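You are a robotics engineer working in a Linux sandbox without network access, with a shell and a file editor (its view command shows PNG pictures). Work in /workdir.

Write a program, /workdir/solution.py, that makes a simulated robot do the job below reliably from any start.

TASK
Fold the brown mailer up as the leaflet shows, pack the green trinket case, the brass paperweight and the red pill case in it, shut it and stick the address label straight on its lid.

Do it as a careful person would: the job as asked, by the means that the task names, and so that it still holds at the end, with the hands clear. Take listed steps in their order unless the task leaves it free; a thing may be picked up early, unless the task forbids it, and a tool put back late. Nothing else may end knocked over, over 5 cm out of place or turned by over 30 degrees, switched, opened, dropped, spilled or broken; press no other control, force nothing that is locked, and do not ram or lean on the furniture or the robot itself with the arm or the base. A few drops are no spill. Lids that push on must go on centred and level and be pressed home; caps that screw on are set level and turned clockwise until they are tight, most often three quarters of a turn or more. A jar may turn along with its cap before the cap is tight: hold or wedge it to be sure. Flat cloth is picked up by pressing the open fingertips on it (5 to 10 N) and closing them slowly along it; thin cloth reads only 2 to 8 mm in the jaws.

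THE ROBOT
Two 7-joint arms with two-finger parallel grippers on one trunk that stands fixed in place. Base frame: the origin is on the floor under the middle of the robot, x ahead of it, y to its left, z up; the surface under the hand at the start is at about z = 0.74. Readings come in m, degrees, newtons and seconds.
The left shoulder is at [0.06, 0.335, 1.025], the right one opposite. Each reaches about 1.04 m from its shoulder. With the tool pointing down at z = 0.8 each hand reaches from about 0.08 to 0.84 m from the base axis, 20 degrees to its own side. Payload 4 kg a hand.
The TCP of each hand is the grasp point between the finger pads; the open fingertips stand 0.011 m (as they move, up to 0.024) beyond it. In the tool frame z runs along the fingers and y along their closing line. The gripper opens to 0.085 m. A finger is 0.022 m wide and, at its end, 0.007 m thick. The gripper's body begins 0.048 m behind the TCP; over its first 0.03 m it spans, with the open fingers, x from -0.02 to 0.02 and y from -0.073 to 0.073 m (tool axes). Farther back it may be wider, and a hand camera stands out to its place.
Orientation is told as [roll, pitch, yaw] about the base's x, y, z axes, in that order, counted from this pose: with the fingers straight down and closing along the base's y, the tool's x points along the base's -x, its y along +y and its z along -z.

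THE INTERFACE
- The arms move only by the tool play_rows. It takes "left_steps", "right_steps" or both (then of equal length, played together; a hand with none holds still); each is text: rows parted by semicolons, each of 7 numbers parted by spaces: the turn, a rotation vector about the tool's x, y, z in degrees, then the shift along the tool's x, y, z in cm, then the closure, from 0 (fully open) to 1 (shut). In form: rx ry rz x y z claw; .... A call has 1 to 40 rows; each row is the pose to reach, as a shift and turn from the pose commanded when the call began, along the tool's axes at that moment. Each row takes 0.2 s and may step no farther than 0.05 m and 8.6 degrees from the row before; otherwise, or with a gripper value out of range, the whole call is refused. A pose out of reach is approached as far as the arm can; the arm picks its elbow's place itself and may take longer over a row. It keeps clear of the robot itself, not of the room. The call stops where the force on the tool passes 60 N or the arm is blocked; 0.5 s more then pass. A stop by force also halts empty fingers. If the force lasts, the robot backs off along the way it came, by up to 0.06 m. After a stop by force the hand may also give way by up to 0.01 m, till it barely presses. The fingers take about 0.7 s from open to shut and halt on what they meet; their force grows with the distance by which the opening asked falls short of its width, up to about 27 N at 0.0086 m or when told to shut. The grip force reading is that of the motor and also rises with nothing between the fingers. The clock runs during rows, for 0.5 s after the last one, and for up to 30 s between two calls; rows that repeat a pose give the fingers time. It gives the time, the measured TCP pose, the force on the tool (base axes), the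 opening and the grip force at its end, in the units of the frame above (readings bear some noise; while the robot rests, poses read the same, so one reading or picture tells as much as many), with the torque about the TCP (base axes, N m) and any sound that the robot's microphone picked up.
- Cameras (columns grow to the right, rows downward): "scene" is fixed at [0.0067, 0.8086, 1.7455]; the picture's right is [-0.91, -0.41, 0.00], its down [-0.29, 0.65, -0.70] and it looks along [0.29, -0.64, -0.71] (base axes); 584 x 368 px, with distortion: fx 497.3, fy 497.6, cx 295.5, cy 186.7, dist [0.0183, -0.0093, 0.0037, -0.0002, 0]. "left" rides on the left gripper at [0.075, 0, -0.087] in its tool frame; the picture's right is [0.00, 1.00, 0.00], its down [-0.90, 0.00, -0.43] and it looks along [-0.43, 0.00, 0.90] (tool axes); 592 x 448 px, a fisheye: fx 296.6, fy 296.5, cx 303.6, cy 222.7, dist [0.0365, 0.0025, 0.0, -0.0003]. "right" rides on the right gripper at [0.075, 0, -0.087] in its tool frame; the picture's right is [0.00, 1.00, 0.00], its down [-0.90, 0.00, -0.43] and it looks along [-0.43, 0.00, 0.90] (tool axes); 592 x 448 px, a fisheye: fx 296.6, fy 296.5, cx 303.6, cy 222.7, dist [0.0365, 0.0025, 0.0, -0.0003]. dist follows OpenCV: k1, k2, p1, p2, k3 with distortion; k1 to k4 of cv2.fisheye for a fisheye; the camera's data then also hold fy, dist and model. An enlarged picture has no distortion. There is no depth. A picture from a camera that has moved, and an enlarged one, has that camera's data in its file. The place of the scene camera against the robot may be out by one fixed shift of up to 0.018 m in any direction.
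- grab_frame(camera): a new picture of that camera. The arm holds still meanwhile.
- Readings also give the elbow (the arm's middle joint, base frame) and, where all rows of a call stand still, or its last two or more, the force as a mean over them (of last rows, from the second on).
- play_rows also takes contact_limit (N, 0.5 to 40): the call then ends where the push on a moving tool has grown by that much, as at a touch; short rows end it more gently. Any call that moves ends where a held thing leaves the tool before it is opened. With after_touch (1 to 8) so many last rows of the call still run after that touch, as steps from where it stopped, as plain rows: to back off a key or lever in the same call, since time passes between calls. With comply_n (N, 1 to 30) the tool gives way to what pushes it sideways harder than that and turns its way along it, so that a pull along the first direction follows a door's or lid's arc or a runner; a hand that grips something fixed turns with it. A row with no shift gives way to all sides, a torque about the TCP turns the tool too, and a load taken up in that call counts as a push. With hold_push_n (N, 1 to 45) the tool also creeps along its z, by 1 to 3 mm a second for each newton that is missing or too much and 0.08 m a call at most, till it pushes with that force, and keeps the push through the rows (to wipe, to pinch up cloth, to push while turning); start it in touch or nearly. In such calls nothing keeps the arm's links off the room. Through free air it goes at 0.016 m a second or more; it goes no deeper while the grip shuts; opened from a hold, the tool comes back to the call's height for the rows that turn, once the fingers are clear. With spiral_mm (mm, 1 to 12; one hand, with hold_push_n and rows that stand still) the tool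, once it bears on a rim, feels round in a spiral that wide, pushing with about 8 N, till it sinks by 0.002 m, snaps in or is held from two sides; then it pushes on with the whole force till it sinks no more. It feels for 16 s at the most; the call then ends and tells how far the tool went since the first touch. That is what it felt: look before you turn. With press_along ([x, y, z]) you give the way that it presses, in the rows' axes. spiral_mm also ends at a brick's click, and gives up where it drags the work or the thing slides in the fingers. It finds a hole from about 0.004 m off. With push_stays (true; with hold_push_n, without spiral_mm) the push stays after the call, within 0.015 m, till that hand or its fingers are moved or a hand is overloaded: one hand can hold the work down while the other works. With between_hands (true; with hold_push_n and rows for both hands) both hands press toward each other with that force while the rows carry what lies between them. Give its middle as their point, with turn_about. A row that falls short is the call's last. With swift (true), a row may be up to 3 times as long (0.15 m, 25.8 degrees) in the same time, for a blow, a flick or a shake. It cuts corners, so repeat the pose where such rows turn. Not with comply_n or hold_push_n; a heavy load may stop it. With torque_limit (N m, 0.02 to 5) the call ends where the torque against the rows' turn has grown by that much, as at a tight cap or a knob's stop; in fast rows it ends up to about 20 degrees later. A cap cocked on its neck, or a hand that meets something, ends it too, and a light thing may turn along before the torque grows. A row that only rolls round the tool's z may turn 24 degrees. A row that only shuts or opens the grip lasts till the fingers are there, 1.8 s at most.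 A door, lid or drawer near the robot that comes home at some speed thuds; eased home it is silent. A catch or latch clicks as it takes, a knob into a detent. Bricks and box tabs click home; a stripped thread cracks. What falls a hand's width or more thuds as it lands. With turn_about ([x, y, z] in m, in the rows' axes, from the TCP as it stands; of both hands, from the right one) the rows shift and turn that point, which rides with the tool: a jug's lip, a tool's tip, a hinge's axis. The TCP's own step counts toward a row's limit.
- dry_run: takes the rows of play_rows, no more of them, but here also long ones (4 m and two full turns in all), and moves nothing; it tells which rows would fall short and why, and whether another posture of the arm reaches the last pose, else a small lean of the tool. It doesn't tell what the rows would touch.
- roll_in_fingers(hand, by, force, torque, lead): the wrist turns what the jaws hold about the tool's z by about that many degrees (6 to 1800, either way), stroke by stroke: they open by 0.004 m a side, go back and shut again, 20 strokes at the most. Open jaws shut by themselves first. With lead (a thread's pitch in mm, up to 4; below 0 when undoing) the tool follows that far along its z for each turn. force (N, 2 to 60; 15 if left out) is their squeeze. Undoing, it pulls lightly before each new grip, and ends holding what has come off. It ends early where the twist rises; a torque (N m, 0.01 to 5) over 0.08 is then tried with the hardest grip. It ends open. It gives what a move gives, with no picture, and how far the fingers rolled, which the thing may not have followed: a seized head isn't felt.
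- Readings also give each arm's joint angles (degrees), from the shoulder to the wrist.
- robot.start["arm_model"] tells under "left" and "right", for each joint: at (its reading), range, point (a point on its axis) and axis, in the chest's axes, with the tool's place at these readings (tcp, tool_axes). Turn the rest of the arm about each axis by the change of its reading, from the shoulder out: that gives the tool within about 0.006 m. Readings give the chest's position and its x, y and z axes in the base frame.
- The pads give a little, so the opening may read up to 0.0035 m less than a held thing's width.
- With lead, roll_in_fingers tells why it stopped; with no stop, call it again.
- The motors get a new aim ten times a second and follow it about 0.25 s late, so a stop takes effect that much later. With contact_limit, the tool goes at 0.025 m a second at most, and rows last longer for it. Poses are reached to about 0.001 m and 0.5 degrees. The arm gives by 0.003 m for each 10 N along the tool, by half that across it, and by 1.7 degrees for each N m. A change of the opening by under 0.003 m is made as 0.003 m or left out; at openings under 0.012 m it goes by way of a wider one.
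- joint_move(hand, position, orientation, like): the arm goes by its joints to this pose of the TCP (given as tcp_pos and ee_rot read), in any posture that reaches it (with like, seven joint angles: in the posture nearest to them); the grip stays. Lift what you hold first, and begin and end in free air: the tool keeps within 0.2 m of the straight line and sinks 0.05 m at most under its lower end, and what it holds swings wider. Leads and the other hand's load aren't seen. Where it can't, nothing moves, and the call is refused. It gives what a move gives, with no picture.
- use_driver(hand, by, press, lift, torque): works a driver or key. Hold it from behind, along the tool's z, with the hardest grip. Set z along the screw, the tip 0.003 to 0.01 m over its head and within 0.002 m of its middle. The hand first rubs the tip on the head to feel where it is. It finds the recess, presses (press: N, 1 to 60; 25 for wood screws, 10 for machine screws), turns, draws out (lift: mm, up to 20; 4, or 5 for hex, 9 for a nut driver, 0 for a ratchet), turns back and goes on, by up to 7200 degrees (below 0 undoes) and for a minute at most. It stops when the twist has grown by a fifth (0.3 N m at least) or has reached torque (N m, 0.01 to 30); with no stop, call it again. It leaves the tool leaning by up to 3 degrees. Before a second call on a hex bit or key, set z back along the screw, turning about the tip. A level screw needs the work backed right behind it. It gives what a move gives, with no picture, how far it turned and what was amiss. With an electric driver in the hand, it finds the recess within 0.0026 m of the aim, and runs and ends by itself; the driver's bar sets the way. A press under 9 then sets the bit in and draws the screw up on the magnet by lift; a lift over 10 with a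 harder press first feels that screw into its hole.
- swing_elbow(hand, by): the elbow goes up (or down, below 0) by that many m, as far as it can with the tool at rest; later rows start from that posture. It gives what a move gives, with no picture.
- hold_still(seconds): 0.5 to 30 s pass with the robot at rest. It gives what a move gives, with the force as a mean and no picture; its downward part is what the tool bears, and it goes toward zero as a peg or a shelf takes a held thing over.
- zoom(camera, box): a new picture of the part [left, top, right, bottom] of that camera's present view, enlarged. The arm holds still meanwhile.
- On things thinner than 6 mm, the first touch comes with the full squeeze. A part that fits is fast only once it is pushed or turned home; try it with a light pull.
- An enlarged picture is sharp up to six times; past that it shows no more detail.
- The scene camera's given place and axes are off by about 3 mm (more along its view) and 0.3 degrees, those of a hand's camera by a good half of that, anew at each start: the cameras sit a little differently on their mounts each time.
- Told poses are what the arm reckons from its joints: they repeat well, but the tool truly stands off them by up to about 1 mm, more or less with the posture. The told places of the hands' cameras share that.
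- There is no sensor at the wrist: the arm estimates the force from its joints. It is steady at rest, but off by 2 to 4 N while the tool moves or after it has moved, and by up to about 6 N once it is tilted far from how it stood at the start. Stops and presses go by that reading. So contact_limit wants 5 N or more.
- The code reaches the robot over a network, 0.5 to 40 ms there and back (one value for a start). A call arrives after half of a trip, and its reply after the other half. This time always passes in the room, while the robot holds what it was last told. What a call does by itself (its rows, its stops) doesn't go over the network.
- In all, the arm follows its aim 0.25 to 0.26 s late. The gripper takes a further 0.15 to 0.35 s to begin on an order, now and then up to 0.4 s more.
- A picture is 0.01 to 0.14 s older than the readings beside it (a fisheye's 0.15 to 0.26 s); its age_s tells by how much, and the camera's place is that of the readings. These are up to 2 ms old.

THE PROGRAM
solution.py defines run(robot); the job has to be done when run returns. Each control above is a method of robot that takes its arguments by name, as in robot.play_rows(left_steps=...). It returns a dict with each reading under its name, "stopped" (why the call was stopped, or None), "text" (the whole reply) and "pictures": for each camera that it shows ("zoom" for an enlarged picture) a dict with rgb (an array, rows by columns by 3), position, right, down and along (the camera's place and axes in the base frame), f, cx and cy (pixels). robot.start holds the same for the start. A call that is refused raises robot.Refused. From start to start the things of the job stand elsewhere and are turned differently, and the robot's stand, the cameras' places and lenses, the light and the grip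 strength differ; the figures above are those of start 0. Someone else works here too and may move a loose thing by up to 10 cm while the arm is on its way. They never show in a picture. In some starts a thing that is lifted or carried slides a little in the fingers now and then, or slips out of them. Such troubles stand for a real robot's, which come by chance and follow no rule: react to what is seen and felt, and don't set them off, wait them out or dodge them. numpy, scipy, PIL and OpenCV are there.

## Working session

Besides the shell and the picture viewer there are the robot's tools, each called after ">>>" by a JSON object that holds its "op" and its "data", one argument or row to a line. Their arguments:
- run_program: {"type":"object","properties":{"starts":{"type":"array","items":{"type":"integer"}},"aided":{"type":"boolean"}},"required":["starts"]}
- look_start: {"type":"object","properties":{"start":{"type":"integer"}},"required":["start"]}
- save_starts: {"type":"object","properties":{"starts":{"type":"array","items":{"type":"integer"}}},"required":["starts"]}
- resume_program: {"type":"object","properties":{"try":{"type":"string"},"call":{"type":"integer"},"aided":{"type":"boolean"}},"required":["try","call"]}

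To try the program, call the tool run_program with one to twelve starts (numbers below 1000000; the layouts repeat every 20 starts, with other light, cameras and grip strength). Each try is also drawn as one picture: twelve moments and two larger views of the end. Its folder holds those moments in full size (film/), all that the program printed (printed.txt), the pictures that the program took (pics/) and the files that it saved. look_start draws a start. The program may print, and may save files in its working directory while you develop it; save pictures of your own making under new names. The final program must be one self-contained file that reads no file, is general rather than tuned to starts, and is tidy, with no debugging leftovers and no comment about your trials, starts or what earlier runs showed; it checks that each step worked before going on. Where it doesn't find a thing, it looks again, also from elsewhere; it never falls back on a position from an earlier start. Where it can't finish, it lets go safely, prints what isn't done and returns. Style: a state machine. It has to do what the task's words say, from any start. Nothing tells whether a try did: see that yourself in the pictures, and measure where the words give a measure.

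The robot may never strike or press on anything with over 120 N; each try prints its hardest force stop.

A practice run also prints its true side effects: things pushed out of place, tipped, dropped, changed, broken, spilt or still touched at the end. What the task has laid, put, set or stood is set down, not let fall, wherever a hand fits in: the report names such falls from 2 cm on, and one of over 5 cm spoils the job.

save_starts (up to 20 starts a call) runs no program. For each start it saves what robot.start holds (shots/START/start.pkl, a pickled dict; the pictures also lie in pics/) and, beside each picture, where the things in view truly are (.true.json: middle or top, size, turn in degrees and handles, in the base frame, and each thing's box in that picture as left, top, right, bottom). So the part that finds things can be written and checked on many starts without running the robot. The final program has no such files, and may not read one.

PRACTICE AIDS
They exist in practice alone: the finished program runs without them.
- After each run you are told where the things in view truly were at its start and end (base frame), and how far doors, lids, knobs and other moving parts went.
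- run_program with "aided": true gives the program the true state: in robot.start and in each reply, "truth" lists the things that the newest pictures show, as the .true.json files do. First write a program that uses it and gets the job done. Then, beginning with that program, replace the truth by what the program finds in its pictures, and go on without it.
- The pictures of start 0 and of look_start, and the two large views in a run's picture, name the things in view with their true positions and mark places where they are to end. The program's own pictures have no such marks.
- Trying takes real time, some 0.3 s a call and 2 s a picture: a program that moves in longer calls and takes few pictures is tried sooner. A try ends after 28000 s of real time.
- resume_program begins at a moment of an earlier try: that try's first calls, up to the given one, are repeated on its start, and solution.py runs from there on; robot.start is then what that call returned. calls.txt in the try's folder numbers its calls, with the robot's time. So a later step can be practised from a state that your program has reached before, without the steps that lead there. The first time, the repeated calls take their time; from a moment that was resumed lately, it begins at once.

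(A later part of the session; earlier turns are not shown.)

```bash
cd /workdir; cat dev/job.py
```

```text
SETTING_TIME = 5.0
PALM_TILT = 42.0
WALL_MIDDLE = 99.4
POSTURE = vec(-10, 28, -45, 83, 20, 80, 143)
LEVEL_POSTURE = vec(-55, 80, -55, 133, 48, -35, 125)
# For each item: where it is set down, the hand's tilt there, and how far it is then pushed sideways.
PACKING = {GREEN: ((-32, 10), 12, -22), BRASS: ((30, -14), 2, 27), RED: ((9, 21), 22, 0)}
ATTEMPTS = 6


class Trouble(Exception):
    """A step did not come off; `back_to` names an earlier state whose work has to be done again."""

    def __init__(self, text, back_to=None):
        super().__init__(text)
        self.back_to = back_to


class Job:
    def __init__(self, robot):
        self.robot, self.arms = robot, Arms(robot)
        self.lens = {(hand, k): 0.0 for hand in HANDS for k in LENS_ERRORS}
        self.mailer = self.table = self.holder = self.held = self.label_hold = self.presser = None
        self.box = Frame((470, 0, TABLE), -90)
        self.items, self.lost, self.packed, self.clicks = {}, {}, {}, {}
        self.unsure, self.places, self.seen, self.ways_tried = [], [], [], []

    # Moving

    def world_move(self, paths, speed=150.0, **options):
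        halted = self.arms.go(paths, speed, **options)
        if halted:
            raise Trouble("a move ended early (%s)" % halted)

    def move(self, paths, speed=150.0, **options):
        self.world_move({h: [self.box.pose(q) for q in (p if isinstance(p, list) else [p])] for h, p in paths.items()},
                        speed, **options)

    def world_travel(self, goals, speed=240.0, **options):
        self.world_move({h: self.arms.detour(h, goal) for h, goal in goals.items()}, speed, **options)
        for hand in goals:
            if np.linalg.norm(self.arms.lag(hand)) > 4 and np.linalg.norm(self.arms.force(hand)) < 6:
                self.arms.resync(hand)

    def travel(self, goals, speed=240.0):
        self.world_travel({h: self.box.pose(goal) for h, goal in goals.items()}, speed)

    def now(self, hand):
        return self.box.local_pose(self.arms.command[hand])

    @staticmethod
    def ready(side):
        return Pose(vec(side * 185, -25, 140), leaning(side, 25, -Y - 0.4 * side * X))

    @staticmethod
    def lookout(side):
        return Pose(vec(side * 215, -35, 215), turn(X, 18) @ leaning(side, 32, -Y - 0.45 * side * X))

    def stand_by(self, pose=None):
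        self.travel({hand: (pose or self.ready)(side) for side, hand in HAND_OF.items()})

    def withdraw(self):
        """Takes both hands up out of whatever they were doing; only the label stays in the fingers."""
        self.holder = None
        for side, hand in HAND_OF.items():
            pose, now = self.arms.command[hand], self.arms.measured(hand)
            keeps = self.label_hold and self.label_hold[0] == side
            now = now.opened(0 if keeps else min(FULL_OPEN, max(pose.opening, now.opening + 12)))
            if now.tip[2] < TABLE + 250:
                self.arms.go({hand: [now.moved(2 * Z), now.moved(2 * Z), now.back(70).moved(5 * Z)]}, 90)
        for side, hand in HAND_OF.items():
            pose = self.arms.command[hand]
            high = pose.moved(max(0.0, TABLE + 270 - pose.tip[2]) * Z - 20 * side * Y)
            self.arms.go({hand: self.arms.detour(hand, high)}, 160)

    def untwist(self, limit):
        """Gives an arm whose joints are far from the usual posture that posture again, high above the table."""
        for side, hand in HAND_OF.items():
            if np.abs(np.array(self.arms.reading[hand + "_joint angles"]) - POSTURE).max() < limit:
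                continue
            for x, y in ((470, 270), (480, 320), (530, 290)):
                high, pose = vec(x, -side * y, TABLE + 330), self.arms.command[hand]
                if self.mailer:
                    self.arms.go({hand: self.arms.detour(hand, Pose(high, pose.axes, pose.opening))}, 200)
                if self.arms.jump(hand, Pose(high, TOOL_DOWN), POSTURE):
                    break

    # Looking

    def views(self, hands=HANDS):
        self.arms.wait(0.5)
        balls = [hand_spheres(self.arms.measured(h), 1000 * np.array(self.arms.reading[h + "_elbow"])) for h in HANDS]
        spheres = [np.concatenate(v) for v in zip(*balls)]
        return [View(h, self.robot.grab_frame(camera=h)["pictures"][h], spheres, self.lens).learn_table(self.mailer)
                for h in hands]

    def expect(self, angles):
        """Notes where creases ought to be now; the next look tries them at every angle."""
        for creases, angle in angles.items():
            creases = creases if isinstance(creases, tuple) else (creases,)
            self.mailer.update(dict.fromkeys(creases, float(angle)))
            if creases not in self.unsure:
                self.unsure.append(creases)

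    def look(self):
        """Finds the mailer again and returns how far it has moved."""
        self.seen = self.views()
        state, matched = track_mailer(self.seen, self.mailer, self.unsure)
        if matched < 0.5:
            raise Trouble("the mailer is not in sight")
        before, self.mailer, self.box, self.unsure = self.box, state, frame_of(state), []
        return max(np.linalg.norm(self.box.origin - before.origin), 2 * abs(self.box.yaw - before.yaw))

    def watch(self, tolerance=12.0):
        if self.look() > tolerance:
            raise Trouble("the mailer has moved")

    def approach(self, goals):
        self.travel(goals)
        self.watch(20)

    def require(self, crease, least, back_to=None):
        if self.mailer[crease] < least:
            raise Trouble("the %s stands at %.0f degrees" % (crease, self.mailer[crease]), back_to)

    def look_from_above(self, x, spread, height, inward=0.0, middle=-40.0):
        self.world_travel({hand: Pose(vec(x, middle - side * spread, TABLE + height),
                                      turn(Z, -side * inward) @ TOOL_DOWN, FULL_OPEN)
                           for side, hand in HAND_OF.items()})
        return self.views()

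    def survey(self):
        self.untwist(100)
        views = self.look_from_above(430, 220, 340, 10)
        blank = find_blank(views)
        if blank is None:
            views += self.look_from_above(520, 260, 330, 40)
            blank = find_blank(views)
        if blank is None:
            raise Trouble("the flat mailer is not in sight")
        for inward in (10, 95):
            views += self.look_from_above(min(max(blank["x"] + 90, 470), 610), 185, 200, inward, blank["y"])
        blank, matched = calibrated([v.learn_table(blank) for v in views], blank)
        label, edge = self.seek_label(views), find_table_edge(views)
        if matched < 0.8 or label is None:
            raise Trouble("the mailer and the label are not both in sight")
        self.mailer, self.box = blank, frame_of(blank)
        self.table = Table(200.0 if edge is None else edge, frame_of(label),
                           find_leaflet(views, frame_of(label).point(0, 60, 0)))
        self.items = find_items(views, {}, ITEM_SIZE)

    def seek_label(self, views):
        """Looks for the label in the left hand's views, and then from other places."""
        label = find_label([v for v in views if v.hand == "left"])
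        for x, y in ((400, 350), (560, 330), (440, 260)):
            if label is None:
                self.world_travel({"left": Pose(vec(x, y, TABLE + 300), TOOL_DOWN, FULL_OPEN)})
                label = find_label(self.views(["left"]))
        return label

    def sight_items(self):
        """Notes the items that the right hand sees on the table, and returns them."""
        wanted = [n for n in ITEM_SIZE if n not in self.items and n not in self.packed]
        found = find_items(self.views(["right"]), {**self.lost, **self.items}, wanted)
        found = {n: p for n, p in found.items()
                 if n not in self.packed and clearance(self.box, [INSIDE], p.origin)[0] > 0}
        self.items.update(found)
        self.lost = {n: p for n, p in self.lost.items() if n not in found}
        return found

    def seek_item(self, name):
        """Looks for the item from more and more places, first where it was last."""
        if name in self.items:
            self.lost[name] = self.items.pop(name)
        spots = [vec(x, y, TABLE + 300) for x, y in ((500, -400), (620, -250), (430, -520), (560, -560), (430, -250))]
        if name in self.lost:
            spots = [self.lost[name].origin + shift for shift in (vec(25, 0, 130), vec(60, -70, 210))] + spots
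        for spot in spots:
            self.world_travel({"right": self.roomy(oriented("right", spot, -Z, 20, 70))})
            if name in self.sight_items():
                return
        raise Trouble("the %s is not in sight" % name)

    def look_inside(self, name):
        """Looks down into the box, and notes the item as packed if it lies there."""
        self.travel({"right": Pose(vec(20, -20, 135), leaning(1, 8), 60)})
        self.look()
        place = find_inside(self.seen[1], self.box, name, {n: p for n, p in self.packed.items() if n != name})
        if place:
            self.packed[name] = place
            self.lost.pop(name, None)
        self.travel({"right": self.ready(1).opened(60)})

    def roomy(self, pose):
        """The pose, raised where it would be too near the shoulder, the mailer or the leaflet."""
        pose = pose.moved(X * min(0.0, 690 - pose.tip[0]))
        if self.mailer["back wall"] > 30 and clearance(self.box, [(-230, -100, 230, 190)], pose.tip)[0] < 0:
            pose = pose.moved(Z * max(0.0, TABLE + 260 - pose.tip[2]))
        while np.linalg.norm(wrist_offset("right", pose)) < NEAREST_WRIST:
            pose = pose.moved(10 * X)
        return pose

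    # Items

    def others(self, name):
        return {n: place for n, place in self.items.items() if n != name}

    def finger_room(self, name, frame):
        return min((room_for_fingers(name, frame, *other) for other in self.others(name).items()), default=np.inf)

    def draw(self, start, way, top, lean=0.0):
        """A fingertip on its top draws the item that lies at `start` along `way`."""
        def finger(point, height):
            tilt = np.clip((point[1] + 25) / 1.75, 2, 26)
            return Pose(point + vec(0, 11 * cos(tilt), 11 * sin(tilt) + height), turn(X, tilt) @ leaning(1, lean))

        goal = start + way * (1, 1, 0)
        self.travel({"right": finger(start, 110)})
        self.move({"right": finger(start, top + 24)})
        self.arms.go({"right": self.box.pose(finger(start, top - 5))}, 40, contact_limit=7)
        height = self.now("right").tip[2] - finger(start, 0).tip[2] - 2
        self.move({"right": [finger(start, height), finger(goal, height), finger(goal, height)]}, 40)
        self.move({"right": finger(goal, 110)})

    def draw_off_box(self, name):
        """Draws an item away that lies so near the box that the fingers would take a wall with it."""
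        item = self.items[name]
        start = self.box.local(item.origin) * (1, 1, 0)
        way = (math.copysign(195, start[0] + 100) - start[0]) * X
        self.draw(start, way, ITEM_HEIGHT, math.copysign(12, way[0]))
        self.items[name] = Frame(item.origin + self.box.axes @ way, item.yaw)

    def pick(self, name, tilts):
        """Takes the item; returns the frame that it lay in and the hand's tilt."""
        width, card = ITEM_SIZE[name][0], np.vstack(MAILER.rings(self.mailer))
        if name not in self.items:
            self.seek_item(name)
        for _ in range(5):
            if 1 in self.clicks and clearance(self.box, [OUTSIDE], self.items[name].origin)[0] < 70:
                self.draw_off_box(name)
            aimed = self.items[name]
            if name == GREEN:
                for other, place in self.others(name).items():
                    if room_for_fingers(name, aimed, other, place) < -2:
                        self.set_aside(other)
            frame, tilt = self.table.grip_frame(name, aimed, self.others(name), card[card[:, 2] > TABLE + 12], tilts)
            above = frame.pose(item_grip(tilt)).opened(min(FULL_OPEN, width + 34)).moved(70 * Z + 12 * frame.axes[:, 1])
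            least_room = min(0.0, self.finger_room(name, frame) - 3)
            self.world_travel({"right": above})
            if name not in self.sight_items():
                self.seek_item(name)
            found = self.items[name]
            if np.linalg.norm(found.origin - aimed.origin) < 12 and self.finger_room(name, frame) > least_room:
                break
        else:
            raise Trouble("the %s keeps moving" % name)
        if np.linalg.norm(self.arms.command["right"].tip - above.tip) > 10:
            self.world_travel({"right": above})
        frame = Frame(found.origin, frame.yaw + (wrap(found.yaw - frame.yaw, 180) if name == GREEN else 0))
        grip = frame.pose(item_grip(tilt))
        self.world_move({"right": grip.opened(width + 20).moved(20 * Z)})
        self.world_move({"right": grip.opened(width + 20)}, 40, contact_limit=14)
        self.world_move({"right": [grip.opened(width - 12)] * 3})
        self.check_grip(name)
        self.held = name, frame.pose(item_grip(tilt))
        return frame, tilt

    def holds(self, name):
        return abs(self.arms.width("right") - ITEM_SIZE[name][0] + 2) < 6

    def check_grip(self, name):
        if not self.holds(name):
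            raise Trouble("the %s is not in the fingers" % name)

    def set_down(self, name, pose):
        """Lowers the item to `pose`, or till it meets something, and lets go of it; returns the opened hand."""
        width = ITEM_SIZE[name][0]
        self.check_grip(name)
        if self.arms.go({"right": pose.opened(width - 12).moved(-1 * Z)}, 40, carrying=True, contact_limit=10):
            pose = self.arms.command["right"]
        self.held = None
        self.world_move({"right": [pose.opened(width + 6)] * 2})
        return pose.opened(width + 6)

    def put_back(self):
        """Returns the item in the right hand to where it lay, or notes where it was lost."""
        (name, grip), pose = self.held, self.arms.command["right"]
        self.held, grip = None, grip.opened(pose.opening)
        self.items.pop(name, None)
        self.lost[name] = Frame((*pose.tip[:2], TABLE), 0)
        if not self.holds(name):
            return
        if clearance(self.box, [(-190, -110, 190, 110)], pose.tip)[0] < 0:
            over = pose.moved((TABLE + 82 - pose.tip[2]) * Z)
            self.world_move({"right": [over, over.moved(self.box.point(265, -25, 82) - over.tip)]}, 120, carrying=True)
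        self.lost[name] = Frame((*grip.tip[:2], TABLE), 0)
        self.world_travel({"right": grip.moved(28 * Z)}, 180, carrying=True)
        self.world_move({"right": grip.moved(7 * Z)}, 100, carrying=True)
        self.set_down(name, grip)

    def set_aside(self, name):
        frame, tilt = self.pick(name, (0, -12, 12))
        spot = self.table.parking(frame, self.others(name).values(), self.places)
        home = spot - SHOULDER["right"]
< truncated lines 307-670 >
...ht", rim, 16)
        if self.mailer["flap"] < 50:
            self.bend_flap()
        self.tuck_flap()
        self.move({"right": rim.moved(vec(20, 0, 40))}, 160)

    def check_closing(self):
        if self.arms.lag("right")[2] < 3:
            raise Trouble("the hold on the box has slipped")
        if np.linalg.norm(self.arms.force("left")) > 17:
            raise Trouble("something blocks the lid")

    def bend_flap(self):
        def holding(lid, flap, opening=0.0):
            crease, _, along = lid_axes(lid, flap)
            return Pose(crease + 20 * along - 40 * X, aim(-along, X), opening)

        bent = self.mailer["flap"]
        wide = holding(self.lid_lean(), bent, 50)
        self.travel({"left": Pose(vec(-150, 10, 250), leaning(-1, 10, X - Y), 50)})
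        self.move({"left": [wide.back(42), wide]}, 180)
        self.move({"left": [wide.opened(0)] * 3})
        if not 0.8 < self.arms.width("left") < 6:
            raise Trouble("the flap is not in the fingers")
        self.expect({"flap": 64})
        self.move({"left": [holding(-2 - 0.2 * b, b) for b in (20, 40, 60, 80, 100, 114) if b > bent]}, 120)
        self.arms.wait(SETTING_TIME)
        free = holding(8, 72, 30)
        self.move({"left": [holding(-10, 95), holding(8, 72), free, free, free.back(50)]}, 120)

    def tuck_flap(self):
        """One fingertip brings the lid down while the other keeps the flap bent in behind the front wall."""
        def on_lid(lid, inset, tilt, opening, press=0.0):
            crease, up, _ = lid_axes(lid, 0)
            line = vec(0, cos(tilt), sin(tilt))
            rear = crease - inset * up + (CARD / 2 - press) * vec(0, cos(lid), sin(lid)) - 20 * X
            return Pose(rear - line * opening / 2, aim(np.cross(line, X), X), opening)

        def cornering(lid, flap, radius, tilt):
            rise = CARD / 2 - (CARD / 2 * cos(flap) - radius * sin(flap))
            run = radius * cos(flap) + CARD / 2 * sin(flap)
            opening = rise / cos(lid - tilt)
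            return on_lid(lid, opening * sin(lid - tilt) - run, tilt, opening, 2)

        lean = np.clip(self.lid_lean() - 6, -6, 40)
        first = on_lid(lean, 18, 0, 82)
        self.travel({"left": Pose(vec(-20, -30, 235), aim(-Z + 0.5 * Y, X), 60)})
        self.move({"left": [first.moved(65 * Z), first]}, 140)
        self.check_closing()
        self.expect({"lid": 80, "flap": 97})
        lowering = (15, 18, 0, 78), (30, 17, 0, 76), (45, 15, 0, 72), (49, 14, 0, 55)
        self.move({"left": [on_lid(*step) for step in lowering if step[0] > lean]}, 90)
        for step in ((51, 80, 40, 7), (54, 95, 40, 15), (59, 109, 40, 22), (65, 110, 37, 24), (72, 106, 26, 24)):
            self.check_closing()
            self.move({"left": cornering(*step)}, 50)
        last = on_lid(84, 23, 36, 60, 2)
        self.move({"left": [on_lid(73, 30, 22, 56, 2), on_lid(78, 26, 34, 56, 2), last]}, 50)
        self.move({"left": [last.back(45), last.back(60).moved(70 * Z), last.back(60).moved(vec(-90, 0, 80))]}, 140)

    def press_lid(self):
        spot = Pose(vec(0, -38, LID_TOP), leaning(1, 0))
        self.stand_by()
        self.look()
        self.require("lid", 68, "tuck the flap in")
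        self.move({"right": [spot.moved(60 * Z), spot.moved(18 * Z)]}, 200)
        self.move({"right": spot.moved(-7 * Z)}, 30)
        gap = self.arms.measured("right").tip[2] - TABLE - LID_TOP
        self.expect({"lid": 91, "flap": 89})
        self.move({"right": [spot.moved(40 * Z), self.ready(1)]}, 160)
        self.look()
        if gap > 3:
            raise Trouble("the lid stays %.0f mm open" % gap)
        self.require("lid", 84)

    # The label

    def label_way(self):
        """Which hand takes the label, at what swing and dip, so that it clears the box and its wrist has room."""
        def merit(way):
            side, swing, dip = way
            hand, grip = HAND_OF[side], self.table.label.pose(label_grip(*way).moved(LABEL_HEIGHT * Z))
            laying = self.box.pose(label_laid(label_grip(side, swing), label_slopes(swing)[1]))
            wrists = [np.linalg.norm(wrist_offset(hand, p)) for p in (grip, grip.back(30).moved(75 * Z), laying)]
            room = min(*wrists, 1000 - max(wrists), np.linalg.norm(wrist_offset(HAND_OF[-side], grip)[:2]), 285)
            centres, radii = hand_spheres(grip.back(20), grip.back(WRIST_LENGTH).tip)
            gaps = np.maximum(0, (clearance(self.box, [OUTSIDE], centres), centres[:, 2] - TABLE - LID_TOP))
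            crowding = max(0, 15 - (np.hypot(*gaps) - radii).min())
            repeats = self.ways_tried.count((side, swing))
            return room - 0.4 * abs(swing - 45) - dip - 5 * (side > 0) - 3 * crowding - 40 * repeats

        ways = [(side, swing, dip) for side in HAND_OF for swing in (30, 40, 50, 60, 70) for dip in (8, 14, 20)]
        return max(ways, key=merit)

    def watch_label(self, views):
        """Finds the label on its dispenser again and returns how far it has moved, or None."""
        place = self.table.label.origin
        label = find_label(views, place[:2] - 170, place[:2] + 170)
        if label is None:
            return None
        self.table.label = frame_of(label)
        return np.linalg.norm(self.table.label.origin - place)

    def held_label(self, views):
        """The hand's pose in the frame of the label that it holds, as the other hand sees it, or None."""
        side, swing = self.label_hold
        grip, hand = label_grip(side, swing), self.arms.measured(HAND_OF[side])
        axes = hand.axes @ grip.axes.T
        guess = {"plane": (axes, hand.tip - axes @ grip.tip), **dict.fromkeys({**PLACE, **SAG}, 0.0)}
        views = [v for v in views if v.hand != HAND_OF[side]]
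        label, matched, _ = fit(views, LABEL, guess, {**PLACE, **SAG}, (20, 12, 6, 4, 4))
        if matched < 0.6:
            return None
        return Frame((label["x"], label["y"], 0), label["yaw"]).local_pose(grip).turned(0 * X, Y, -label["roll"])

    def level_hand(self, side, pose):
        """Brings a hand from upright to nearly level by its joints, as its wrist has to bend over the other way."""
        hand = HAND_OF[side]
        while np.linalg.norm(wrist_offset(hand, pose)) < NEAREST_WRIST:
            pose = pose.moved(10 * X)
        self.stand_by(self.lookout)
        if not self.arms.jump(hand, pose, LEVEL_POSTURE):
            self.world_travel({hand: pose}, 120)

    def take_label(self):
        if self.label_hold:
            return
        side, swing, dip = self.label_way()
        self.ways_tried.append((side, swing))
        hand, helper = HAND_OF[side], HAND_OF[-side]
        grip = label_grip(side, swing, dip).moved(LABEL_HEIGHT * Z)
        wide, backward = grip.opened(20 + 0.75 * dip), -label_grip(side, swing).axes[:, 2] + 0.1 * Z
        home = (SHOULDER[helper] - self.table.label.origin) * (1, 1, 0)
        distance = np.linalg.norm(home)
        spot = self.table.label.origin + unit(home) * np.clip(distance - 450, -60, max(40, distance - 790)) + 235 * Z
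        spot += (-45, 0, 45)[len(self.ways_tried) % 3] * np.cross(unit(home), Z)
        watch = oriented(helper, spot, -Z - unit(home) * np.clip((distance - 450) / 600, -0.1, 0.5), 25, FULL_OPEN)
        waiting = self.table.label.pose(wide.moved(40 * backward + 100 * Z))
        over_lid = self.box.pose(label_sloping(label_grip(side, swing), 30, 120))
        self.level_hand(side, waiting.moved(60 * Z) if hand == "left" else over_lid)
        self.world_travel({helper: watch, hand: waiting})
        if self.watch_label(self.views([helper])) is None:
            raise Trouble("the label is not in sight")
        self.world_move({hand: [self.table.label.pose(wide.moved(40 * backward + h * Z)) for h in (30, 0)]})
        if (self.watch_label(self.views([helper])) or 0) > 10:
            raise Trouble("the label has moved")
        label, rear = self.table.label, vec(0, LABEL_LENGTH / 2, LABEL_HEIGHT)
        self.world_move({hand: [label.pose(p) for p in (wide.moved(25 * backward), wide, grip, grip)]}, 100)
        self.label_hold, peeled = (side, swing), grip.turned(rear, X, -15)
        self.world_move({hand: [label.pose(p) for p in (peeled, peeled.moved(vec(0, -8, 25)))]}, 30)
        self.world_move({hand: label.pose(peeled.moved(vec(0, -20, 75)))}, 100)
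        views = self.views([helper])
        if self.held_label(views) is None and self.watch_label(views) is not None:
            self.label_hold = None
            raise Trouble("the label has stayed on its dispenser")

    def lies_straight(self, slope):
        """Tells whether the label, whose front is still held at `slope`, lies flat and square on the lid."""
        self.look()
        guess = BENT_LABEL.lying(*self.box.point(LABEL_SPOT)[:2], self.box.yaw, LID_TOP)
        guess.update(middle=slope / 3, front=slope / 2)
        label, matched, _ = fit(self.seen, BENT_LABEL, guess, {**PLACE, "middle": 10.0, "front": 10.0})
        return matched > 0.85 and abs(label["yaw"] - self.box.yaw) < 2.2

    def stick_label(self):
        """Lays the label on and tacks its rear end down; one that is askew is lifted off and laid again."""
        if not self.label_hold:
            return
        side, swing = self.label_hold
        hand, helper = HAND_OF[side], HAND_OF[-side]
        grip, (slope, steep) = label_grip(side, swing), label_slopes(swing)

        def finger(x, y, z):
            return Pose(LABEL_SPOT + vec(-side * x, y, z), leaning(-side, 15))

        def tack():
            self.move({helper: [finger(2, 42, 55), finger(2, 33, 9)]}, 140)
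            self.move({helper: finger(2, 33, -7)}, 30)

        self.travel({hand: label_sloping(grip, slope, 50), helper: finger(70, 35, 135)}, 170)
        self.look()
        self.move({hand: label_sloping(grip, slope, 14)}, 100)
        for tries_left in (2, 1, 0):
            self.look()
            grip = self.held_label(self.seen) or grip
            self.move({hand: [*(label_sloping(grip, slope, h) for h in (12, 0)), label_laid(grip, steep)]}, 30)
            tack()
            self.move({helper: [finger(2, 33, 30), finger(70, 35, 135)]}, 100)
            if self.lies_straight(steep) or not tries_left:
                break
            self.move({hand: [label_sloping(grip, slope, h).moved(0.3 * h * Y) for h in (0, 8, 20)]}, 20)
        tack()
        self.label_hold, self.presser, loose = None, -side, self.now(hand).opened(12)
        self.move({hand: [loose] * 3 + [loose.back(35)]}, 30)
        self.travel({hand: Pose(vec(side * 170, -50, 190), leaning(side, 30, Y))})
        self.move({helper: finger(2, 33, 60)}, 120)

    def press_label(self):
        """Dabs the label down all over, with a look in between, as the box may creep meanwhile."""
        side, hand = self.presser, HAND_OF[self.presser]
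        above = Pose(LABEL_SPOT + vec(side * 50, 10, 130), leaning(side, 15))

        def finger(x, y, z):
            return Pose(LABEL_SPOT + vec(x, y, z), leaning(side, 0))

        for rows in ((32, 11), (-11, -32)):
            self.travel({hand: above})
            self.look()
            dabs = [(x * way, y) for way, y in zip((1, -1), rows) for x in (-24, -8, 8, 24)]
            way = [finger(x, y, z) for x, y in dabs for z in (7, 5, 1, -3, -7, -7, 7)]
            self.move({hand: [finger(*dabs[0], 25), *way, finger(*dabs[-1], 25)]}, 120)
        self.travel({hand: above})

    def check_result(self):
        self.look()
        self.require("lid", 80, "press the lid home")
        guess = LABEL.lying(*self.box.point(LABEL_SPOT)[:2], self.box.yaw, LID_TOP)
        label, matched, _ = fit(self.seen, LABEL, guess, PLACE, (12, 8, 5, 4))
        if matched < 0.5:
            raise Trouble("the label is not on the lid", "take the label")
        print("The mailer is packed and shut; the label lies %.1f degrees askew." % (label["yaw"] - self.box.yaw))

    # After a step has failed

    def recover(self, stage):
        if self.held:
            self.put_back()
        self.withdraw()
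        self.untwist(75)
        if self.mailer is None:
            return
        if self.mailer["right wing"] > 60:
            self.unsure += [(n,) for n in ("flap", "left wing", "right wing") if (n,) not in self.unsure]
        try:
            if not self.label_hold:
                self.stand_by(self.lookout)
            self.look()
        except Trouble:
            self.look_from_above(430, 220, 340, 10, self.box.origin[1])
            self.look()
        for name, place in list(self.lost.items()):
            if 1 in self.clicks and clearance(self.box, [INSIDE], place.origin)[0] < 80:
                self.look_inside(name)
        if stage:
            self.make_room(stage)

    def give_up(self):
        if self.held:
            self.put_back()
        if self.label_hold:
            side, swing = self.label_hold
            low = label_grip(side, swing, 25).moved(LABEL_SPOT + 22 * Z)
            self.withdraw()
            self.travel({HAND_OF[side]: low.moved(60 * Z)})
            self.move({HAND_OF[side]: low}, 60)
            self.label_hold = None
        self.withdraw()


# Each state: its action and arguments, the stage whose work place it needs, and the next state.
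STATES = {
    "find the things": (Job.survey, (), None, "lay the blank out"),
    "lay the blank out": (Job.make_room, ("flat",), None, "raise the front wall"),
    "raise the front wall": (Job.front_wall, (), "flat", "lift a wing"),
    "lift a wing": (Job.lift_wing, (), "flat", "raise the back wall"),
    "raise the back wall": (Job.back_wall, (), "flat", "make room on the left"),
    "make room on the left": (Job.make_room, ("left side",), None, "fold the right ears in"),
    "fold the right ears in": (Job.ears, (1,), "left side", "fold the left ears in"),
    "fold the left ears in": (Job.ears, (-1,), "left side", "lock the left wall"),
    "lock the left wall": (Job.side_wall, (-1,), "left side", "make room on the right"),
    "make room on the right": (Job.make_room, ("right side",), None, "lock the right wall"),
    "lock the right wall": (Job.side_wall, (1,), "right side", "pack the trinket case"),
    "pack the trinket case": (Job.pack, (GREEN,), "right side", "pack the paperweight"),
    "pack the paperweight": (Job.pack, (BRASS,), "right side", "pack the pill case"),
    "pack the pill case": (Job.pack, (RED,), "right side", "fold the right wing"),
    "fold the right wing": (Job.wing, (1,), "right side", "fold the left wing"),
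    "fold the left wing": (Job.wing, (-1,), "right side", "tuck the flap in"),
    "tuck the flap in": (Job.shut_lid, (), None, "press the lid home"),
    "press the lid home": (Job.press_lid, (), None, "take the label"),
    "take the label": (Job.take_label, (), None, "stick the label on"),
    "stick the label on": (Job.stick_label, (), None, "press the label down"),
    "press the label down": (Job.press_label, (), None, "check the result"),
    "check the result": (Job.check_result, (), None, "done")}
```

```bash
cd /workdir; cat dev/vision.py; cat dev/replay.py; cat dev/ed.py
```

```text
LENS_ERRORS = ("right", "down", "along", "pitch", "pan", "roll")


def hand_spheres(pose, elbow):
    """Balls (centre, radius) that together cover a hand and its forearm."""
    half, tip = max(pose.opening, 0.0) / 2, finger_reach(max(pose.opening, 0.0))
    balls = [(0, 0, -78, 40), (0, 0, -130, 48), (-44, 0, -102, 30),
             (80, 0, -97, 32), (58, -22, -160, 38), (58, 22, -160, 38)]
    for s in (-1, 1):
        balls += [(0, s * (half + 5), tip - d, 14) for d in (6, 18, 30)]
        balls += [(0, s * (half + 16), tip - 47, 20), (0, s * (half / 2 + 36), -55, 23),
                  (0, s * (half / 3 + 42), -76, 25)]
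    balls += [(0, 0, -d, 50) for d in (180, 220, 265, WRIST_LENGTH)]
    balls = np.array(balls, float)
    centres = pose.tcp + balls[:, :3] @ pose.axes.T
    return np.vstack([centres, np.linspace(centres[-1], elbow, 8)]), np.concatenate([balls[:, 3], np.full(8, 55.0)])


class View:
    """A picture of a hand's fisheye camera, with the parts that the robot itself hides."""

    def __init__(self, hand, picture, spheres, lens):
        self.hand, self.lens = hand, lens
        self.told_place = 1000 * np.array(picture["position"], float)
        self.told_axes = np.column_stack([unit(picture[k]) for k in ("right", "down", "along")])
        self.focal, self.middle = vec(picture["f"], picture["fy"]), vec(picture["cx"], picture["cy"])
        self.distortion = np.concatenate([np.array(picture["dist"][:4], float)[::-1], [1.0]])
        red, green, blue = cv2.split(np.log(cv2.GaussianBlur(np.asarray(picture["rgb"], np.float32), (0, 0), 0.8) + 4))
        self.colour = cv2.merge([red - green, green - blue, green])
        self.open = self.unhidden(*spheres)
        self.signs = {}

    def camera(self, lens=None):
        error = np.array([(lens or self.lens)[self.hand, k] for k in LENS_ERRORS])
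        return self.told_place + self.told_axes @ error[:3], self.told_axes @ cv2.Rodrigues(np.radians(error[3:]))[0]

    def project(self, points, lens=None):
        place, axes = self.camera(lens)
        rays = (points - place) @ axes
        across = np.hypot(rays[..., 0], rays[..., 1]) + 1e-9
        angle = np.minimum(np.arctan2(across, rays[..., 2]), 1.9)
        bent = angle * np.polyval(self.distortion, angle ** 2)
        return self.middle + self.focal * rays[..., :2] * (bent / across)[..., None]

    def unhidden(self, centres, radii):
        mask = np.zeros(self.colour.shape[:2], np.uint8)
        cv2.circle(mask, tuple(int(v) for v in self.middle), int(1.03 * self.focal[0]), 1, -1)
        place = self.camera()[0]
        for centre, radius in zip(centres, radii):
            distance = np.linalg.norm(centre - place)
            ray = (centre - place) / distance
            spread = math.asin(min(1.0, radius / distance))
            if distance > 1.15 * radius and math.acos(ray @ self.told_axes[:, 2]) - spread < 1.1:
                axes = aim(ray, self.told_axes[:, 0] + 0.01 * Z)
                rim = ray * math.cos(spread) + np.array(circle(math.sin(spread))) @ axes[:, :2].T
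                cv2.fillPoly(mask, [np.int32(self.project(place + rim))], 0)
        return mask

    @staticmethod
    def sample(image, pixels):
        flat = np.asarray(pixels, np.float32).reshape(-1, 2)
        padded = np.resize(flat, (len(flat) // 1000 + 1, 1000, 2))
        values = cv2.remap(image, padded, None, cv2.INTER_LINEAR)
        return values.reshape(-1, *image.shape[2:])[:len(flat)].reshape(pixels.shape[:-1] + image.shape[2:])

    def outline(self, body, state):
        """The pixels that the body would cover."""
        mask = np.zeros_like(self.open)
        rings = body.rings(state)
        pixels = np.int32(np.round(16 * self.project(np.vstack(rings))))
        for polygon in np.split(pixels, np.cumsum([len(r) for r in rings[:-1]])):
            cv2.fillPoly(mask, [polygon], 1, shift=4)
        return mask

    def learn_table(self, mailer=None):
        """Notes the table's colour, and from it what looks like card, paper or a thing to pack."""
        ground = np.stack(np.meshgrid(np.arange(385, 735, 8.0), np.arange(-640, 400, 8.0), [TABLE]), -1).reshape(-1, 3)
        pixels = self.project(ground)
        free = self.open
        if mailer is not None:
            free = free & (1 - cv2.dilate(self.outline(MAILER, mailer), np.ones((9, 9))))
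        seen = self.sample(free, pixels) > 0
        if seen.sum() < 40:
            self.open[:] = 0
            seen[:] = True
        colour = self.colour - np.float32(np.median(self.sample(self.colour, pixels[seen]), 0))
        redness, yellowness, light = cv2.split(colour)
        tint = np.hypot(redness, yellowness - np.clip(yellowness, 0, 0.07))
        self.relative = colour
        self.signs = {"card": np.clip((yellowness - 0.5 * redness) / 0.065, -0.5, 1.6),
                      "paper": np.clip((light - yellowness) / 0.7, -0.5, 1.6),
                      "item": np.clip(np.maximum(tint / 0.13, (light - 0.2) / 0.4), 0, 1.2)}
        return self


def outline_samples(view, body, state, only_seen=True):
    """The edge points of the body that lie on its outline in the view: owners, points, pixels and outward normals."""
    def pixels(points):
        return view.project(body.carry(state, points, body.owner))

    middle = pixels(body.points)
    along = pixels(body.points + body.tangents) - middle
    normal = along[:, ::-1] * (1, -1) / (np.linalg.norm(along, axis=1)[:, None] + 1e-9)
    normal *= np.sign(np.sum(normal * (pixels(body.points + np.cross(body.tangents, Z)) - middle), 1))[:, None]
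    face = np.sign(np.sum(normal * (pixels(body.points + Z) - middle), 1))
    points = body.points + np.outer(face * body.thickness / 2, Z)
    edge = pixels(points)
    cover = view.outline(body, state)
    keep = np.linalg.norm(along, axis=1) > 0.25
    for start, step, covered in ((edge, 2, 0), (edge, 5, 0), (middle, -3, 1)):
        keep &= view.sample(cover, start + step * normal) == covered
        if only_seen:
            keep &= view.sample(view.open, start + 2 * step * normal) > 0
    return body.owner[keep], points[keep], edge[keep], normal[keep]


def edge_offsets(view, sign, edge, normal, reach):
    """How far outward (pixels) the picture shows each edge; NaN where it shows none."""
    steps = np.arange(-reach - 3, reach + 4)
    beside = (normal[:, ::-1] * (1, -1))[:, None, None] * vec(-2, 0, 2)[:, None]
    grid = edge[:, None, None] + normal[:, None, None] * steps[:, None, None] + beside

    def sides(image):
        windows = np.lib.stride_tricks.sliding_window_view(view.sample(image, grid).mean(2), 7, axis=1)
        return windows[..., :3] @ vec(0.3, 0.35, 0.35), windows[..., 4:] @ vec(0.35, 0.35, 0.3)

    inside, outside = sides(view.signs[sign])
    drop = 0.55 * (inside - outside) + 0.75 * np.tanh(np.abs(np.subtract(*sides(view.relative[..., 2]))) / 0.25)
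    usable = (inside > 0.25) & (inside > outside) & (view.sample(view.open, grid[:, 3:-3, 1]) > 0)
    merit = np.minimum(drop, 1.0) * usable * (1 - 0.4 * (steps[3:-3] / reach) ** 2) + 0.05 * drop
    best = np.clip(merit.argmax(1), 1, 2 * reach - 1)
    rows = np.arange(len(edge))
    before, peak, after = (drop[rows, best + k] for k in (-1, 0, 1))
    fine = np.clip((after - before) / np.maximum(2 * (2 * peak - before - after), 1e-3), -1, 1)
    return np.where((peak > 0.4) & usable[rows, best], best - reach + fine, np.nan)


def fit(views, body, state, slack, reaches=(12, 8, 5, 4)):
    """Lays the body's outline on the edges in the views.

    `slack` tells for each free entry of the state, or of the cameras' errors, how far off it may be.
    Returns the new state, the share of the outline that matches, and how far off each entry may still be.
    """
    names, spread = list(slack), np.array(list(slack.values()), float)
    state = {**state, **views[0].lens}
    prior = np.array([state[n] for n in names])
    matched, doubt = 0.0, spread
    for reach in reaches:
        slopes, errors, total = [np.zeros((0, len(names)))], [np.zeros(0)], 0
        for view in views:
            owner, points, edge, normal = outline_samples(view, body, state)
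            if len(edge) < 4:
                continue
            offset = edge_offsets(view, body.sign, edge, normal, reach)
            world = body.carry(state, points, owner)
            scale = np.hypot(0.7, 0.7 * view.focal[0] / np.linalg.norm(world - view.told_place, axis=1))
            base = view.project(world, state)
            columns = []
            for name in names:
                nudged = {**state, name: state[name] + 0.1}
                moved = world if name in view.lens else body.carry(nudged, points, owner)
                columns.append(np.sum((view.project(moved, nudged) - base) * normal, 1) / 0.1)
            found = np.isfinite(offset)
            slopes.append((np.column_stack(columns) / scale[:, None])[found])
            errors.append(((offset + np.sum((edge - base) * normal, 1)) / scale)[found])
            total += len(edge)
        slopes, errors = np.vstack(slopes), np.concatenate(errors)
        now = np.array([state[n] for n in names])
        step = np.zeros(len(names))
        for width in (reach, reach / 2, reach / 4, 1.0):
            weight = 0.25 / (1 + ((errors - slopes @ step) / max(width, 1.0)) ** 2)
            information = slopes.T @ (slopes * weight[:, None]) + np.diag(spread ** -2)
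            step = np.linalg.solve(information, slopes.T @ (weight * errors) + (prior - now) / spread ** 2)
        state.update(zip(names, (now + step).tolist()))
        views[0].lens.update({n: state[n] for n in names if n in views[0].lens})
        matched = np.sum(np.abs(errors - slopes @ step) < 2) / max(total, 12)
        doubt = np.sqrt(np.diag(np.linalg.inv(information)))
    return {n: v for n, v in state.items() if n not in views[0].lens}, matched, dict(zip(names, doubt))


class Map:
    """A level plane at a height over the table, cut into square cells."""

    def __init__(self, low, high, cell, height=0.0):
        self.low, self.cell = np.array(low, float), cell
        xs, ys = (np.arange(a, b, cell, dtype=float) for a, b in zip(low, high))
        self.points = np.stack(np.meshgrid(xs, ys, [TABLE + height]), -1)[:, :, 0]

    def read(self, view, image):
        return view.sample(image, view.project(self.points))

    def merged(self, views, sign):
        """The mean of a sign over the views that show each cell, and which cells are shown at all."""
        seen = [self.read(v, v.open) for v in views]
        total = sum(self.read(v, v.signs[sign]) * s for v, s in zip(views, seen))
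        return np.float32(total / np.maximum(sum(seen), 1)), sum(seen) > 0

    def place(self, cell):
        return self.low + self.cell * np.asarray(cell, float)

    def footprint(self, body, x, y, yaw):
        cells = [np.int32(np.round((ring[:, :2] - self.low) / self.cell)) for ring in body.rings(body.lying(x, y, yaw))]
        return cv2.fillPoly(np.zeros(self.points.shape[:2], np.uint8), cells, 1)

    def match(self, image, body, yaws, band):
        """Where the flat body stands out most from a band around it."""
        size = int((np.linalg.norm(body.points, axis=1).max() + band) / self.cell) + 2
        kernel = cv2.getStructuringElement(cv2.MORPH_ELLIPSE, (2 * round(band / self.cell) + 1,) * 2)
        padded = cv2.copyMakeBorder(image, *[size] * 4, cv2.BORDER_CONSTANT)
        best = (-np.inf,)
        for yaw in yaws:
            mask = np.zeros((2 * size + 1,) * 2, np.float32)
            for ring in body.rings(body.lying(0, 0, yaw)):
                cv2.fillPoly(mask, [np.int32(np.round(ring[:, :2] / self.cell + size))], 1)
            inner, outer = mask - cv2.erode(mask, kernel), cv2.dilate(mask, kernel) - mask
            template = inner / inner.sum() - outer / outer.sum()
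            _, score, _, cell = cv2.minMaxLoc(cv2.matchTemplate(padded, template, cv2.TM_CCORR))
            best = max(best, (score, *self.place(cell), yaw))
        return best[1:]


PLACE = {"x": 12.0, "y": 12.0, "yaw": 6.0}
SAG = {"z": 3.0, "pitch": 8.0, "roll": 8.0}


def calibrated(views, blank):
    """Fits the flat mailer and, afresh, how the cameras sit on their mounts; gives its state and the matched share."""
    lens = views[0].lens
    lens.update(dict.fromkeys(lens, 0.0))
    errors = {name: 2.5 if name[1] in LENS_ERRORS[:3] else 0.3 for name in lens}
    return fit(views, MAILER, blank, {**PLACE, **errors})[:2]


def find_blank(views):
    plane = Map((130, -640), (950, 560), 4)
    image, seen = plane.merged(views, "card")
    x, y, yaw = plane.match(np.float32(np.where(seen, np.clip(image, 0, 1), 0.3)), MAILER, range(-180, 180, 4), 14)
    state, matched = calibrated(views, MAILER.lying(x, y, yaw))
    return state if matched > 0.6 else None


def swept(views, state, creases):
    """The state in which the creases, turned alike, cover the most card and the least of anything else."""
    gains = [np.float32((2 * np.clip(v.signs["card"], 0, 1) - 1) * v.open) for v in views]

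    def merit(trial):
        covered = sum(cv2.sumElems(cv2.bitwise_and(g, g, mask=v.outline(MAILER, trial)))[0]
                      for v, g in zip(views, gains))
        return covered - 3 * abs(trial[creases[0]] - state[creases[0]])

    lowest = 0 if "wall" in creases[0] else -60
    return max([state] + [{**state, **dict.fromkeys(creases, float(a))} for a in range(lowest, 125, 5)], key=merit)


def shifted(views, state, reach, step):
    """The place nearby at which the mailer's outline agrees best with the views."""
    shifts = np.stack(np.meshgrid(*[np.arange(-reach, reach + 1, step, dtype=float)] * 2, [0.0]), -1).reshape(-1, 3)
    best = (-np.inf, 0.0, 0.0, 0.0)
    probes = []
    for view in views:
        owner, points, edge, normal = (v[::3] for v in outline_samples(view, MAILER, state, False))
        if len(edge):
            distance = np.linalg.norm(MAILER.carry(state, points, owner) - view.told_place, axis=1)
            gap = normal * (0.6 * step * view.focal[0] / distance)[:, None]
            probes.append((view, owner, points, gap, np.float32(np.clip(view.signs["card"], 0, 1))))
    for yaw in state["yaw"] + np.arange(-reach, reach + 1, step) / 3:
        score = np.zeros(len(shifts))
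        for view, owner, points, gap, card in probes:
            pixels = view.project(MAILER.carry({**state, "yaw": yaw}, points, owner) + shifts[:, None])
            seen = view.sample(view.open, pixels - gap) * view.sample(view.open, pixels + gap)
            score += np.sum(seen * (view.sample(card, pixels - gap) - view.sample(card, pixels + gap)), 1)
        best = max(best, (score.max(), *shifts[score.argmax(), :2], yaw))
    return {**state, "x": state["x"] + best[1], "y": state["y"] + best[2], "yaw": best[3]}


def track_mailer(views, state, unsure):
    """Follows the mailer from its last state; `unsure` lists the groups of creases that may have changed much."""
    best = None, 0.0
    for searches in ((), ((24, 8),), ((120, 15), (16, 8))):
        guess = state
        for reach, step in searches:
            guess = shifted(views, guess, reach, step)
        for creases in unsure:
            guess = swept(views, guess, creases)
        bent = {n: 4.0 for n in MAILER.creases if guess[n] % 90}
        guess, matched, doubt = fit(views, MAILER, guess, {**PLACE, **bent})
        if matched > best[1] and max(doubt[n] for n in PLACE) < 2:
            best = guess, matched
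        if best[1] > 0.8:
            break
    return best


def find_label(views, low=(220, -60), high=(780, 560)):
    """The label that waits on its dispenser, by its free end; under its rear part a plate may glare as white as it."""
    plane = Map(low, high, 3, LABEL_HEIGHT)
    found = []
    for view in views:
        image, seen = plane.merged([view], "paper")
        image = cv2.morphologyEx(np.clip(image, 0, 1), cv2.MORPH_CLOSE, np.ones((3, 3)))
        x, y, yaw = plane.match(np.float32(np.where(seen, image, 0.4)), LABEL_AND_ROLL, range(-170, -5, 6), 9)
        state, matched, doubt = fit([view], FREE_END, LABEL.lying(x, y, yaw, LABEL_HEIGHT), PLACE, (10, 6, 4, 4))
        if matched > 0.87 and max(doubt.values()) < 2.5:
            found.append((doubt["yaw"], state))
    return min(found, key=lambda f: f[0])[1] if found else None


def find_table_edge(views):
    plane = Map((150, -560), (450, 380), 3)
    steps = []
    for view in views:
        warmth = plane.read(view, view.relative[..., 0] + view.relative[..., 1])
        seen = plane.read(view, view.open) > 0
        step = np.clip(warmth[:, 3:] - warmth[:, :-3], -0.3, 0.3)
        steps.append(np.where(seen[:, 3:] & seen[:, :-3], step, 0))
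    profile = np.vstack(steps).mean(0)
    return plane.place((profile.argmax() + 1.5, 0))[0] if profile.max() > 0.04 else None


def find_leaflet(views, dispenser):
    """Points of the table that the white leaflet stands on or hides; a patch that other views deny is glare."""
    plane = Map((560, -640), (960, 560), 8)
    apart = np.linalg.norm(plane.points - dispenser, axis=2) > 130
    seen = [apart & (plane.read(v, v.open) > 0) for v in views]
    white = [shown & (plane.read(v, v.signs["paper"]) > 0.7) & (plane.read(v, v.relative)[..., :2].sum(2) < -0.12)
             for v, shown in zip(views, seen)]
    support = (sum(white) - 1) - 0.12 * (sum(seen) - 1)
    points = []
    for mask in white:
        count, parts, sizes, _ = cv2.connectedComponentsWithStats(np.uint8(mask))
        large = [i for i in range(1, count) if sizes[i, cv2.CC_STAT_AREA] * plane.cell ** 2 > 5000]
        points.append(plane.points[np.isin(parts, [i for i in large if support[parts == i].sum() >= 0])])
    return np.vstack(points)


def touching_items(patch, plane, eye):
    """The outlines of the items that make up a patch, if it is one of two or three items."""
    cells = cv2.findNonZero(patch)
    slant = (plane.place(cells.mean((0, 1))) - eye[:2]) / (eye[2] - TABLE) * ITEM_HEIGHT / 2 / plane.cell
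    flanks = cv2.line(np.zeros((41, 41), np.uint8), *(tuple(np.int32(np.round(20 + k * slant))) for k in (-1, 1)), 1)
    patch = cv2.erode(patch, flanks)
    area, pieces = patch.sum() * plane.cell ** 2, []
    if area < 2400 or (np.sort(cv2.minAreaRect(cv2.findNonZero(patch))[1]) * plane.cell < (58, 84)).all():
        return []
    for name in (GREEN, BRASS, BRASS) if area > 3400 else (BRASS, BRASS):
        place = plane.match(np.float32(patch), ITEM_BODY[name], range(0, 180, 3 if name == GREEN else 180), 6)
        piece = plane.footprint(ITEM_BODY[name], *place)
        if patch[piece > 0].mean() > (0.85 if name == GREEN else 0.65):
            patch[piece > 0] = 0
            pieces += cv2.findContours(piece, cv2.RETR_EXTERNAL, cv2.CHAIN_APPROX_NONE)[0]
    return pieces if len(pieces) > 1 and patch.sum() * plane.cell ** 2 < 0.2 * area else []


def outlines(mask, doubtful, plane, eye):
    """The outline of each patch of the mask, or of the items in it where several touch each other."""
    for contour in cv2.findContours(mask, cv2.RETR_EXTERNAL, cv2.CHAIN_APPROX_NONE)[0]:
        pieces = []
        if 2900 < cv2.contourArea(contour) * plane.cell ** 2 < 9000:
            patch = cv2.drawContours(np.zeros_like(mask), [contour], 0, 1, -1)
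            if doubtful[patch > 0].mean() < 0.6 and patch.sum() == patch[1:-1, 1:-1].sum():
                pieces = touching_items(patch, plane, eye)
        yield from pieces or [contour]


def find_blobs(view, plane):
    """Small things that stand out from table and card, each with the name that its colour tells, if any."""
    item, paper = plane.read(view, view.signs["item"]), plane.read(view, view.signs["paper"])
    mask = cv2.morphologyEx(np.uint8(item > 0.7), cv2.MORPH_CLOSE, np.ones((3, 3)))
    colour, seen = plane.read(view, view.relative), plane.read(view, view.open) > 0
    blobs = []
    for contour in outlines(mask, ~seen | (paper > 0.7), plane, view.told_place):
        hull = cv2.convexHull(contour)
        centre, sides, angle = cv2.minAreaRect(hull)
        width, length = sorted((np.array(sides) + 0.8) * plane.cell)
        if not (30 < width < 68 and length < 100 and cv2.contourArea(contour) > 0.6 * cv2.contourArea(hull)):
            continue
        inside = cv2.fillConvexPoly(np.zeros_like(mask), hull, 1)
        rim, around = (cv2.dilate(inside, np.ones((size, size))) > inside for size in (3, 13))
        if not seen[rim].all() or np.mean(paper[around] > 0.7) > 0.25 or np.mean(item[inside > 0] > 1.1) < 0.06:
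            continue
        redness, yellowness, light = np.median(colour[(inside & mask) > 0], 0)
        if length > 68 and redness < -0.12 and (yellowness > 0 or length > 1.55 * width):
            name = GREEN
        elif redness > 0.05 and yellowness < 0.09:
            name = RED
        elif yellowness > 0.14 and redness < 0.06 and width < 50:
            name = BRASS
        elif light > 0.1 and 36 < width < 54 and length < 64:
            name = None
        else:
            continue
        blobs.append((name, Frame((*plane.place(centre), TABLE), angle + 90 * (sides[0] > sides[1]))))
    return blobs


def find_items(views, known, wanted):
    """The things to pack that the views show whole.

    One that glares is told by where it was last, or by being the only round one of the `wanted` that is still missing.
    """
    plane = Map((220, -760), (860, 200), 1.5, ITEM_HEIGHT / 2)
    blobs = [(np.linalg.norm(place.origin - view.told_place), name, place)
             for view in views for name, place in find_blobs(view, plane)]
    blobs.sort(key=lambda blob: -blob[0])
    found = {name: place for _, name, place in blobs if name}
    for _, name, place in blobs:
        if name is None:
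            near = [n for n, p in {**known, **found}.items() if np.linalg.norm(p.origin - place.origin) < 25]
            names = near or [n for n in (BRASS, RED) if n in wanted and n not in found]
            name = names[0] if len(names) == 1 and GREEN not in names else None
        if name:
            found[name] = place
    return found


def find_inside(view, box, name, packed):
    """Where the item lies in the open box, beside the `packed` ones; places are in the box's own frame.

    The pill case is carried in over the paperweight, so it is also sought on top of that, by its colour.
    """
    for below, enough in ((0.0, 0.7), (ITEM_HEIGHT, 0.45))[:2 if name == RED else 1]:
        plane = Map(box.origin[:2] - 130, box.origin[:2] + 130, 2, below + ITEM_HEIGHT)
        image = np.clip(plane.read(view, view.signs["item"]), 0, 1)
        image *= clearance(box, [INSIDE], plane.points).reshape(image.shape) < 0
        if below:
            redness, yellowness, _ = cv2.split(plane.read(view, view.relative))
            image *= (redness > 0.05) & (yellowness < 0.09)
        else:
            for other, place in packed.items():
                taken = plane.footprint(ITEM_BODY[other], *box.point(place.origin)[:2], box.yaw + place.yaw)
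                image[cv2.dilate(taken, np.ones((5, 5))) > 0] *= 0.4
        x, y, yaw = plane.match(image, ITEM_BODY[name], range(0, 180, 10 if name == GREEN else 180), 10)
        if image[plane.footprint(ITEM_BODY[name], x, y, yaw) > 0].mean() > enough:
            return Frame(box.local(vec(x, y, TABLE + below)), yaw - box.yaw)
    return None
"""views from the pictures of a final-build try"""
exec(open('/workdir/dev/vt.py').read())
import json
def mount():
    S=pickle.load(open('/workdir/shots/0/start.pkl','rb')); r=R(); r.start=S; a=Arms(r); out={}
    for h in HANDS:
        p=S['pictures'][h]; t=a.measured(h); C=np.column_stack([unit(p[k]) for k in ('right','down','along')])
        out[h]=(t.axes.T@C, t.axes.T@(1000*np.array(p['position'])-t.tcp))
    return out
MOUNT=mount()
def files(r): return sorted([f for f in glob.glob(rundir(r)+'/pics/*.png') if 'scene' not in f and not f.split('/')[-1].startswith('000')],key=lambda f:int(f.split('/')[-1].split('_')[0]))
def pic(f):
    j=json.load(open(f[:-3]+'json')); j['rgb']=cv2.imread(f)[...,::-1]; return f[:-4].split('_')[-1],j
def hand_of(h,j,opening=0):
    C=np.column_stack([unit(j[k]) for k in ('right','down','along')]); A=C@MOUNT[h][0].T
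    A=Rotation.from_matrix(A).as_matrix()
    return Pose(1000*np.array(j['position'])-A@MOUNT[h][1]+A[:,2]*finger_reach(opening),A,opening)
def pair(fs,lens,mailer,opening=0):
    P=[pic(f) for f in fs]; H={h:hand_of(h,j,opening) for h,j in P}
    sp=[np.concatenate(v) for v in zip(*[hand_spheres(p,p.back(WRIST_LENGTH).tip+vec(-100,0,150)) for p in H.values()])]
    return [View(h,j,sp,lens).learn_table(mailer) for h,j in P],H
def survey(r):
    F=files(r); lens=new_lens(); V=sum((pair(F[i:i+2],lens,None,85)[0] for i in (0,2,4)),[])
    b=find_blank(V[:2]); errors={n:2.5 if n[1] in LENS_ERRORS[:3] else 0.3 for n in lens}
    b,m,_=fit([v.learn_table(b) for v in V],MAILER,b,{**PLACE,**errors}); return lens,b,m
def shut(x,y,yaw):
    s=MAILER.lying(x,y,yaw); s.update({n:90.0 for n in MAILER.creases}); return s
import re
def sub(path, old, new, count=1):
    s = open(path).read(); assert s.count(old) >= 1, (path, old[:60]); assert count != 1 or s.count(old) == 1, ('many', old[:60])
    open(path, 'w').write(s.replace(old, new))
def between(path, start, end, new):
    s = open(path).read(); a = s.index(start); b = s.index(end, a) if end else len(s)
    open(path, 'w').write(s[:a] + new + s[b:])
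J, V, P, S, M, H = ('/workdir/dev/%s.py' % n for n in ('job', 'vision', 'plan', 'shapes', 'motion', 'hooks'))
```

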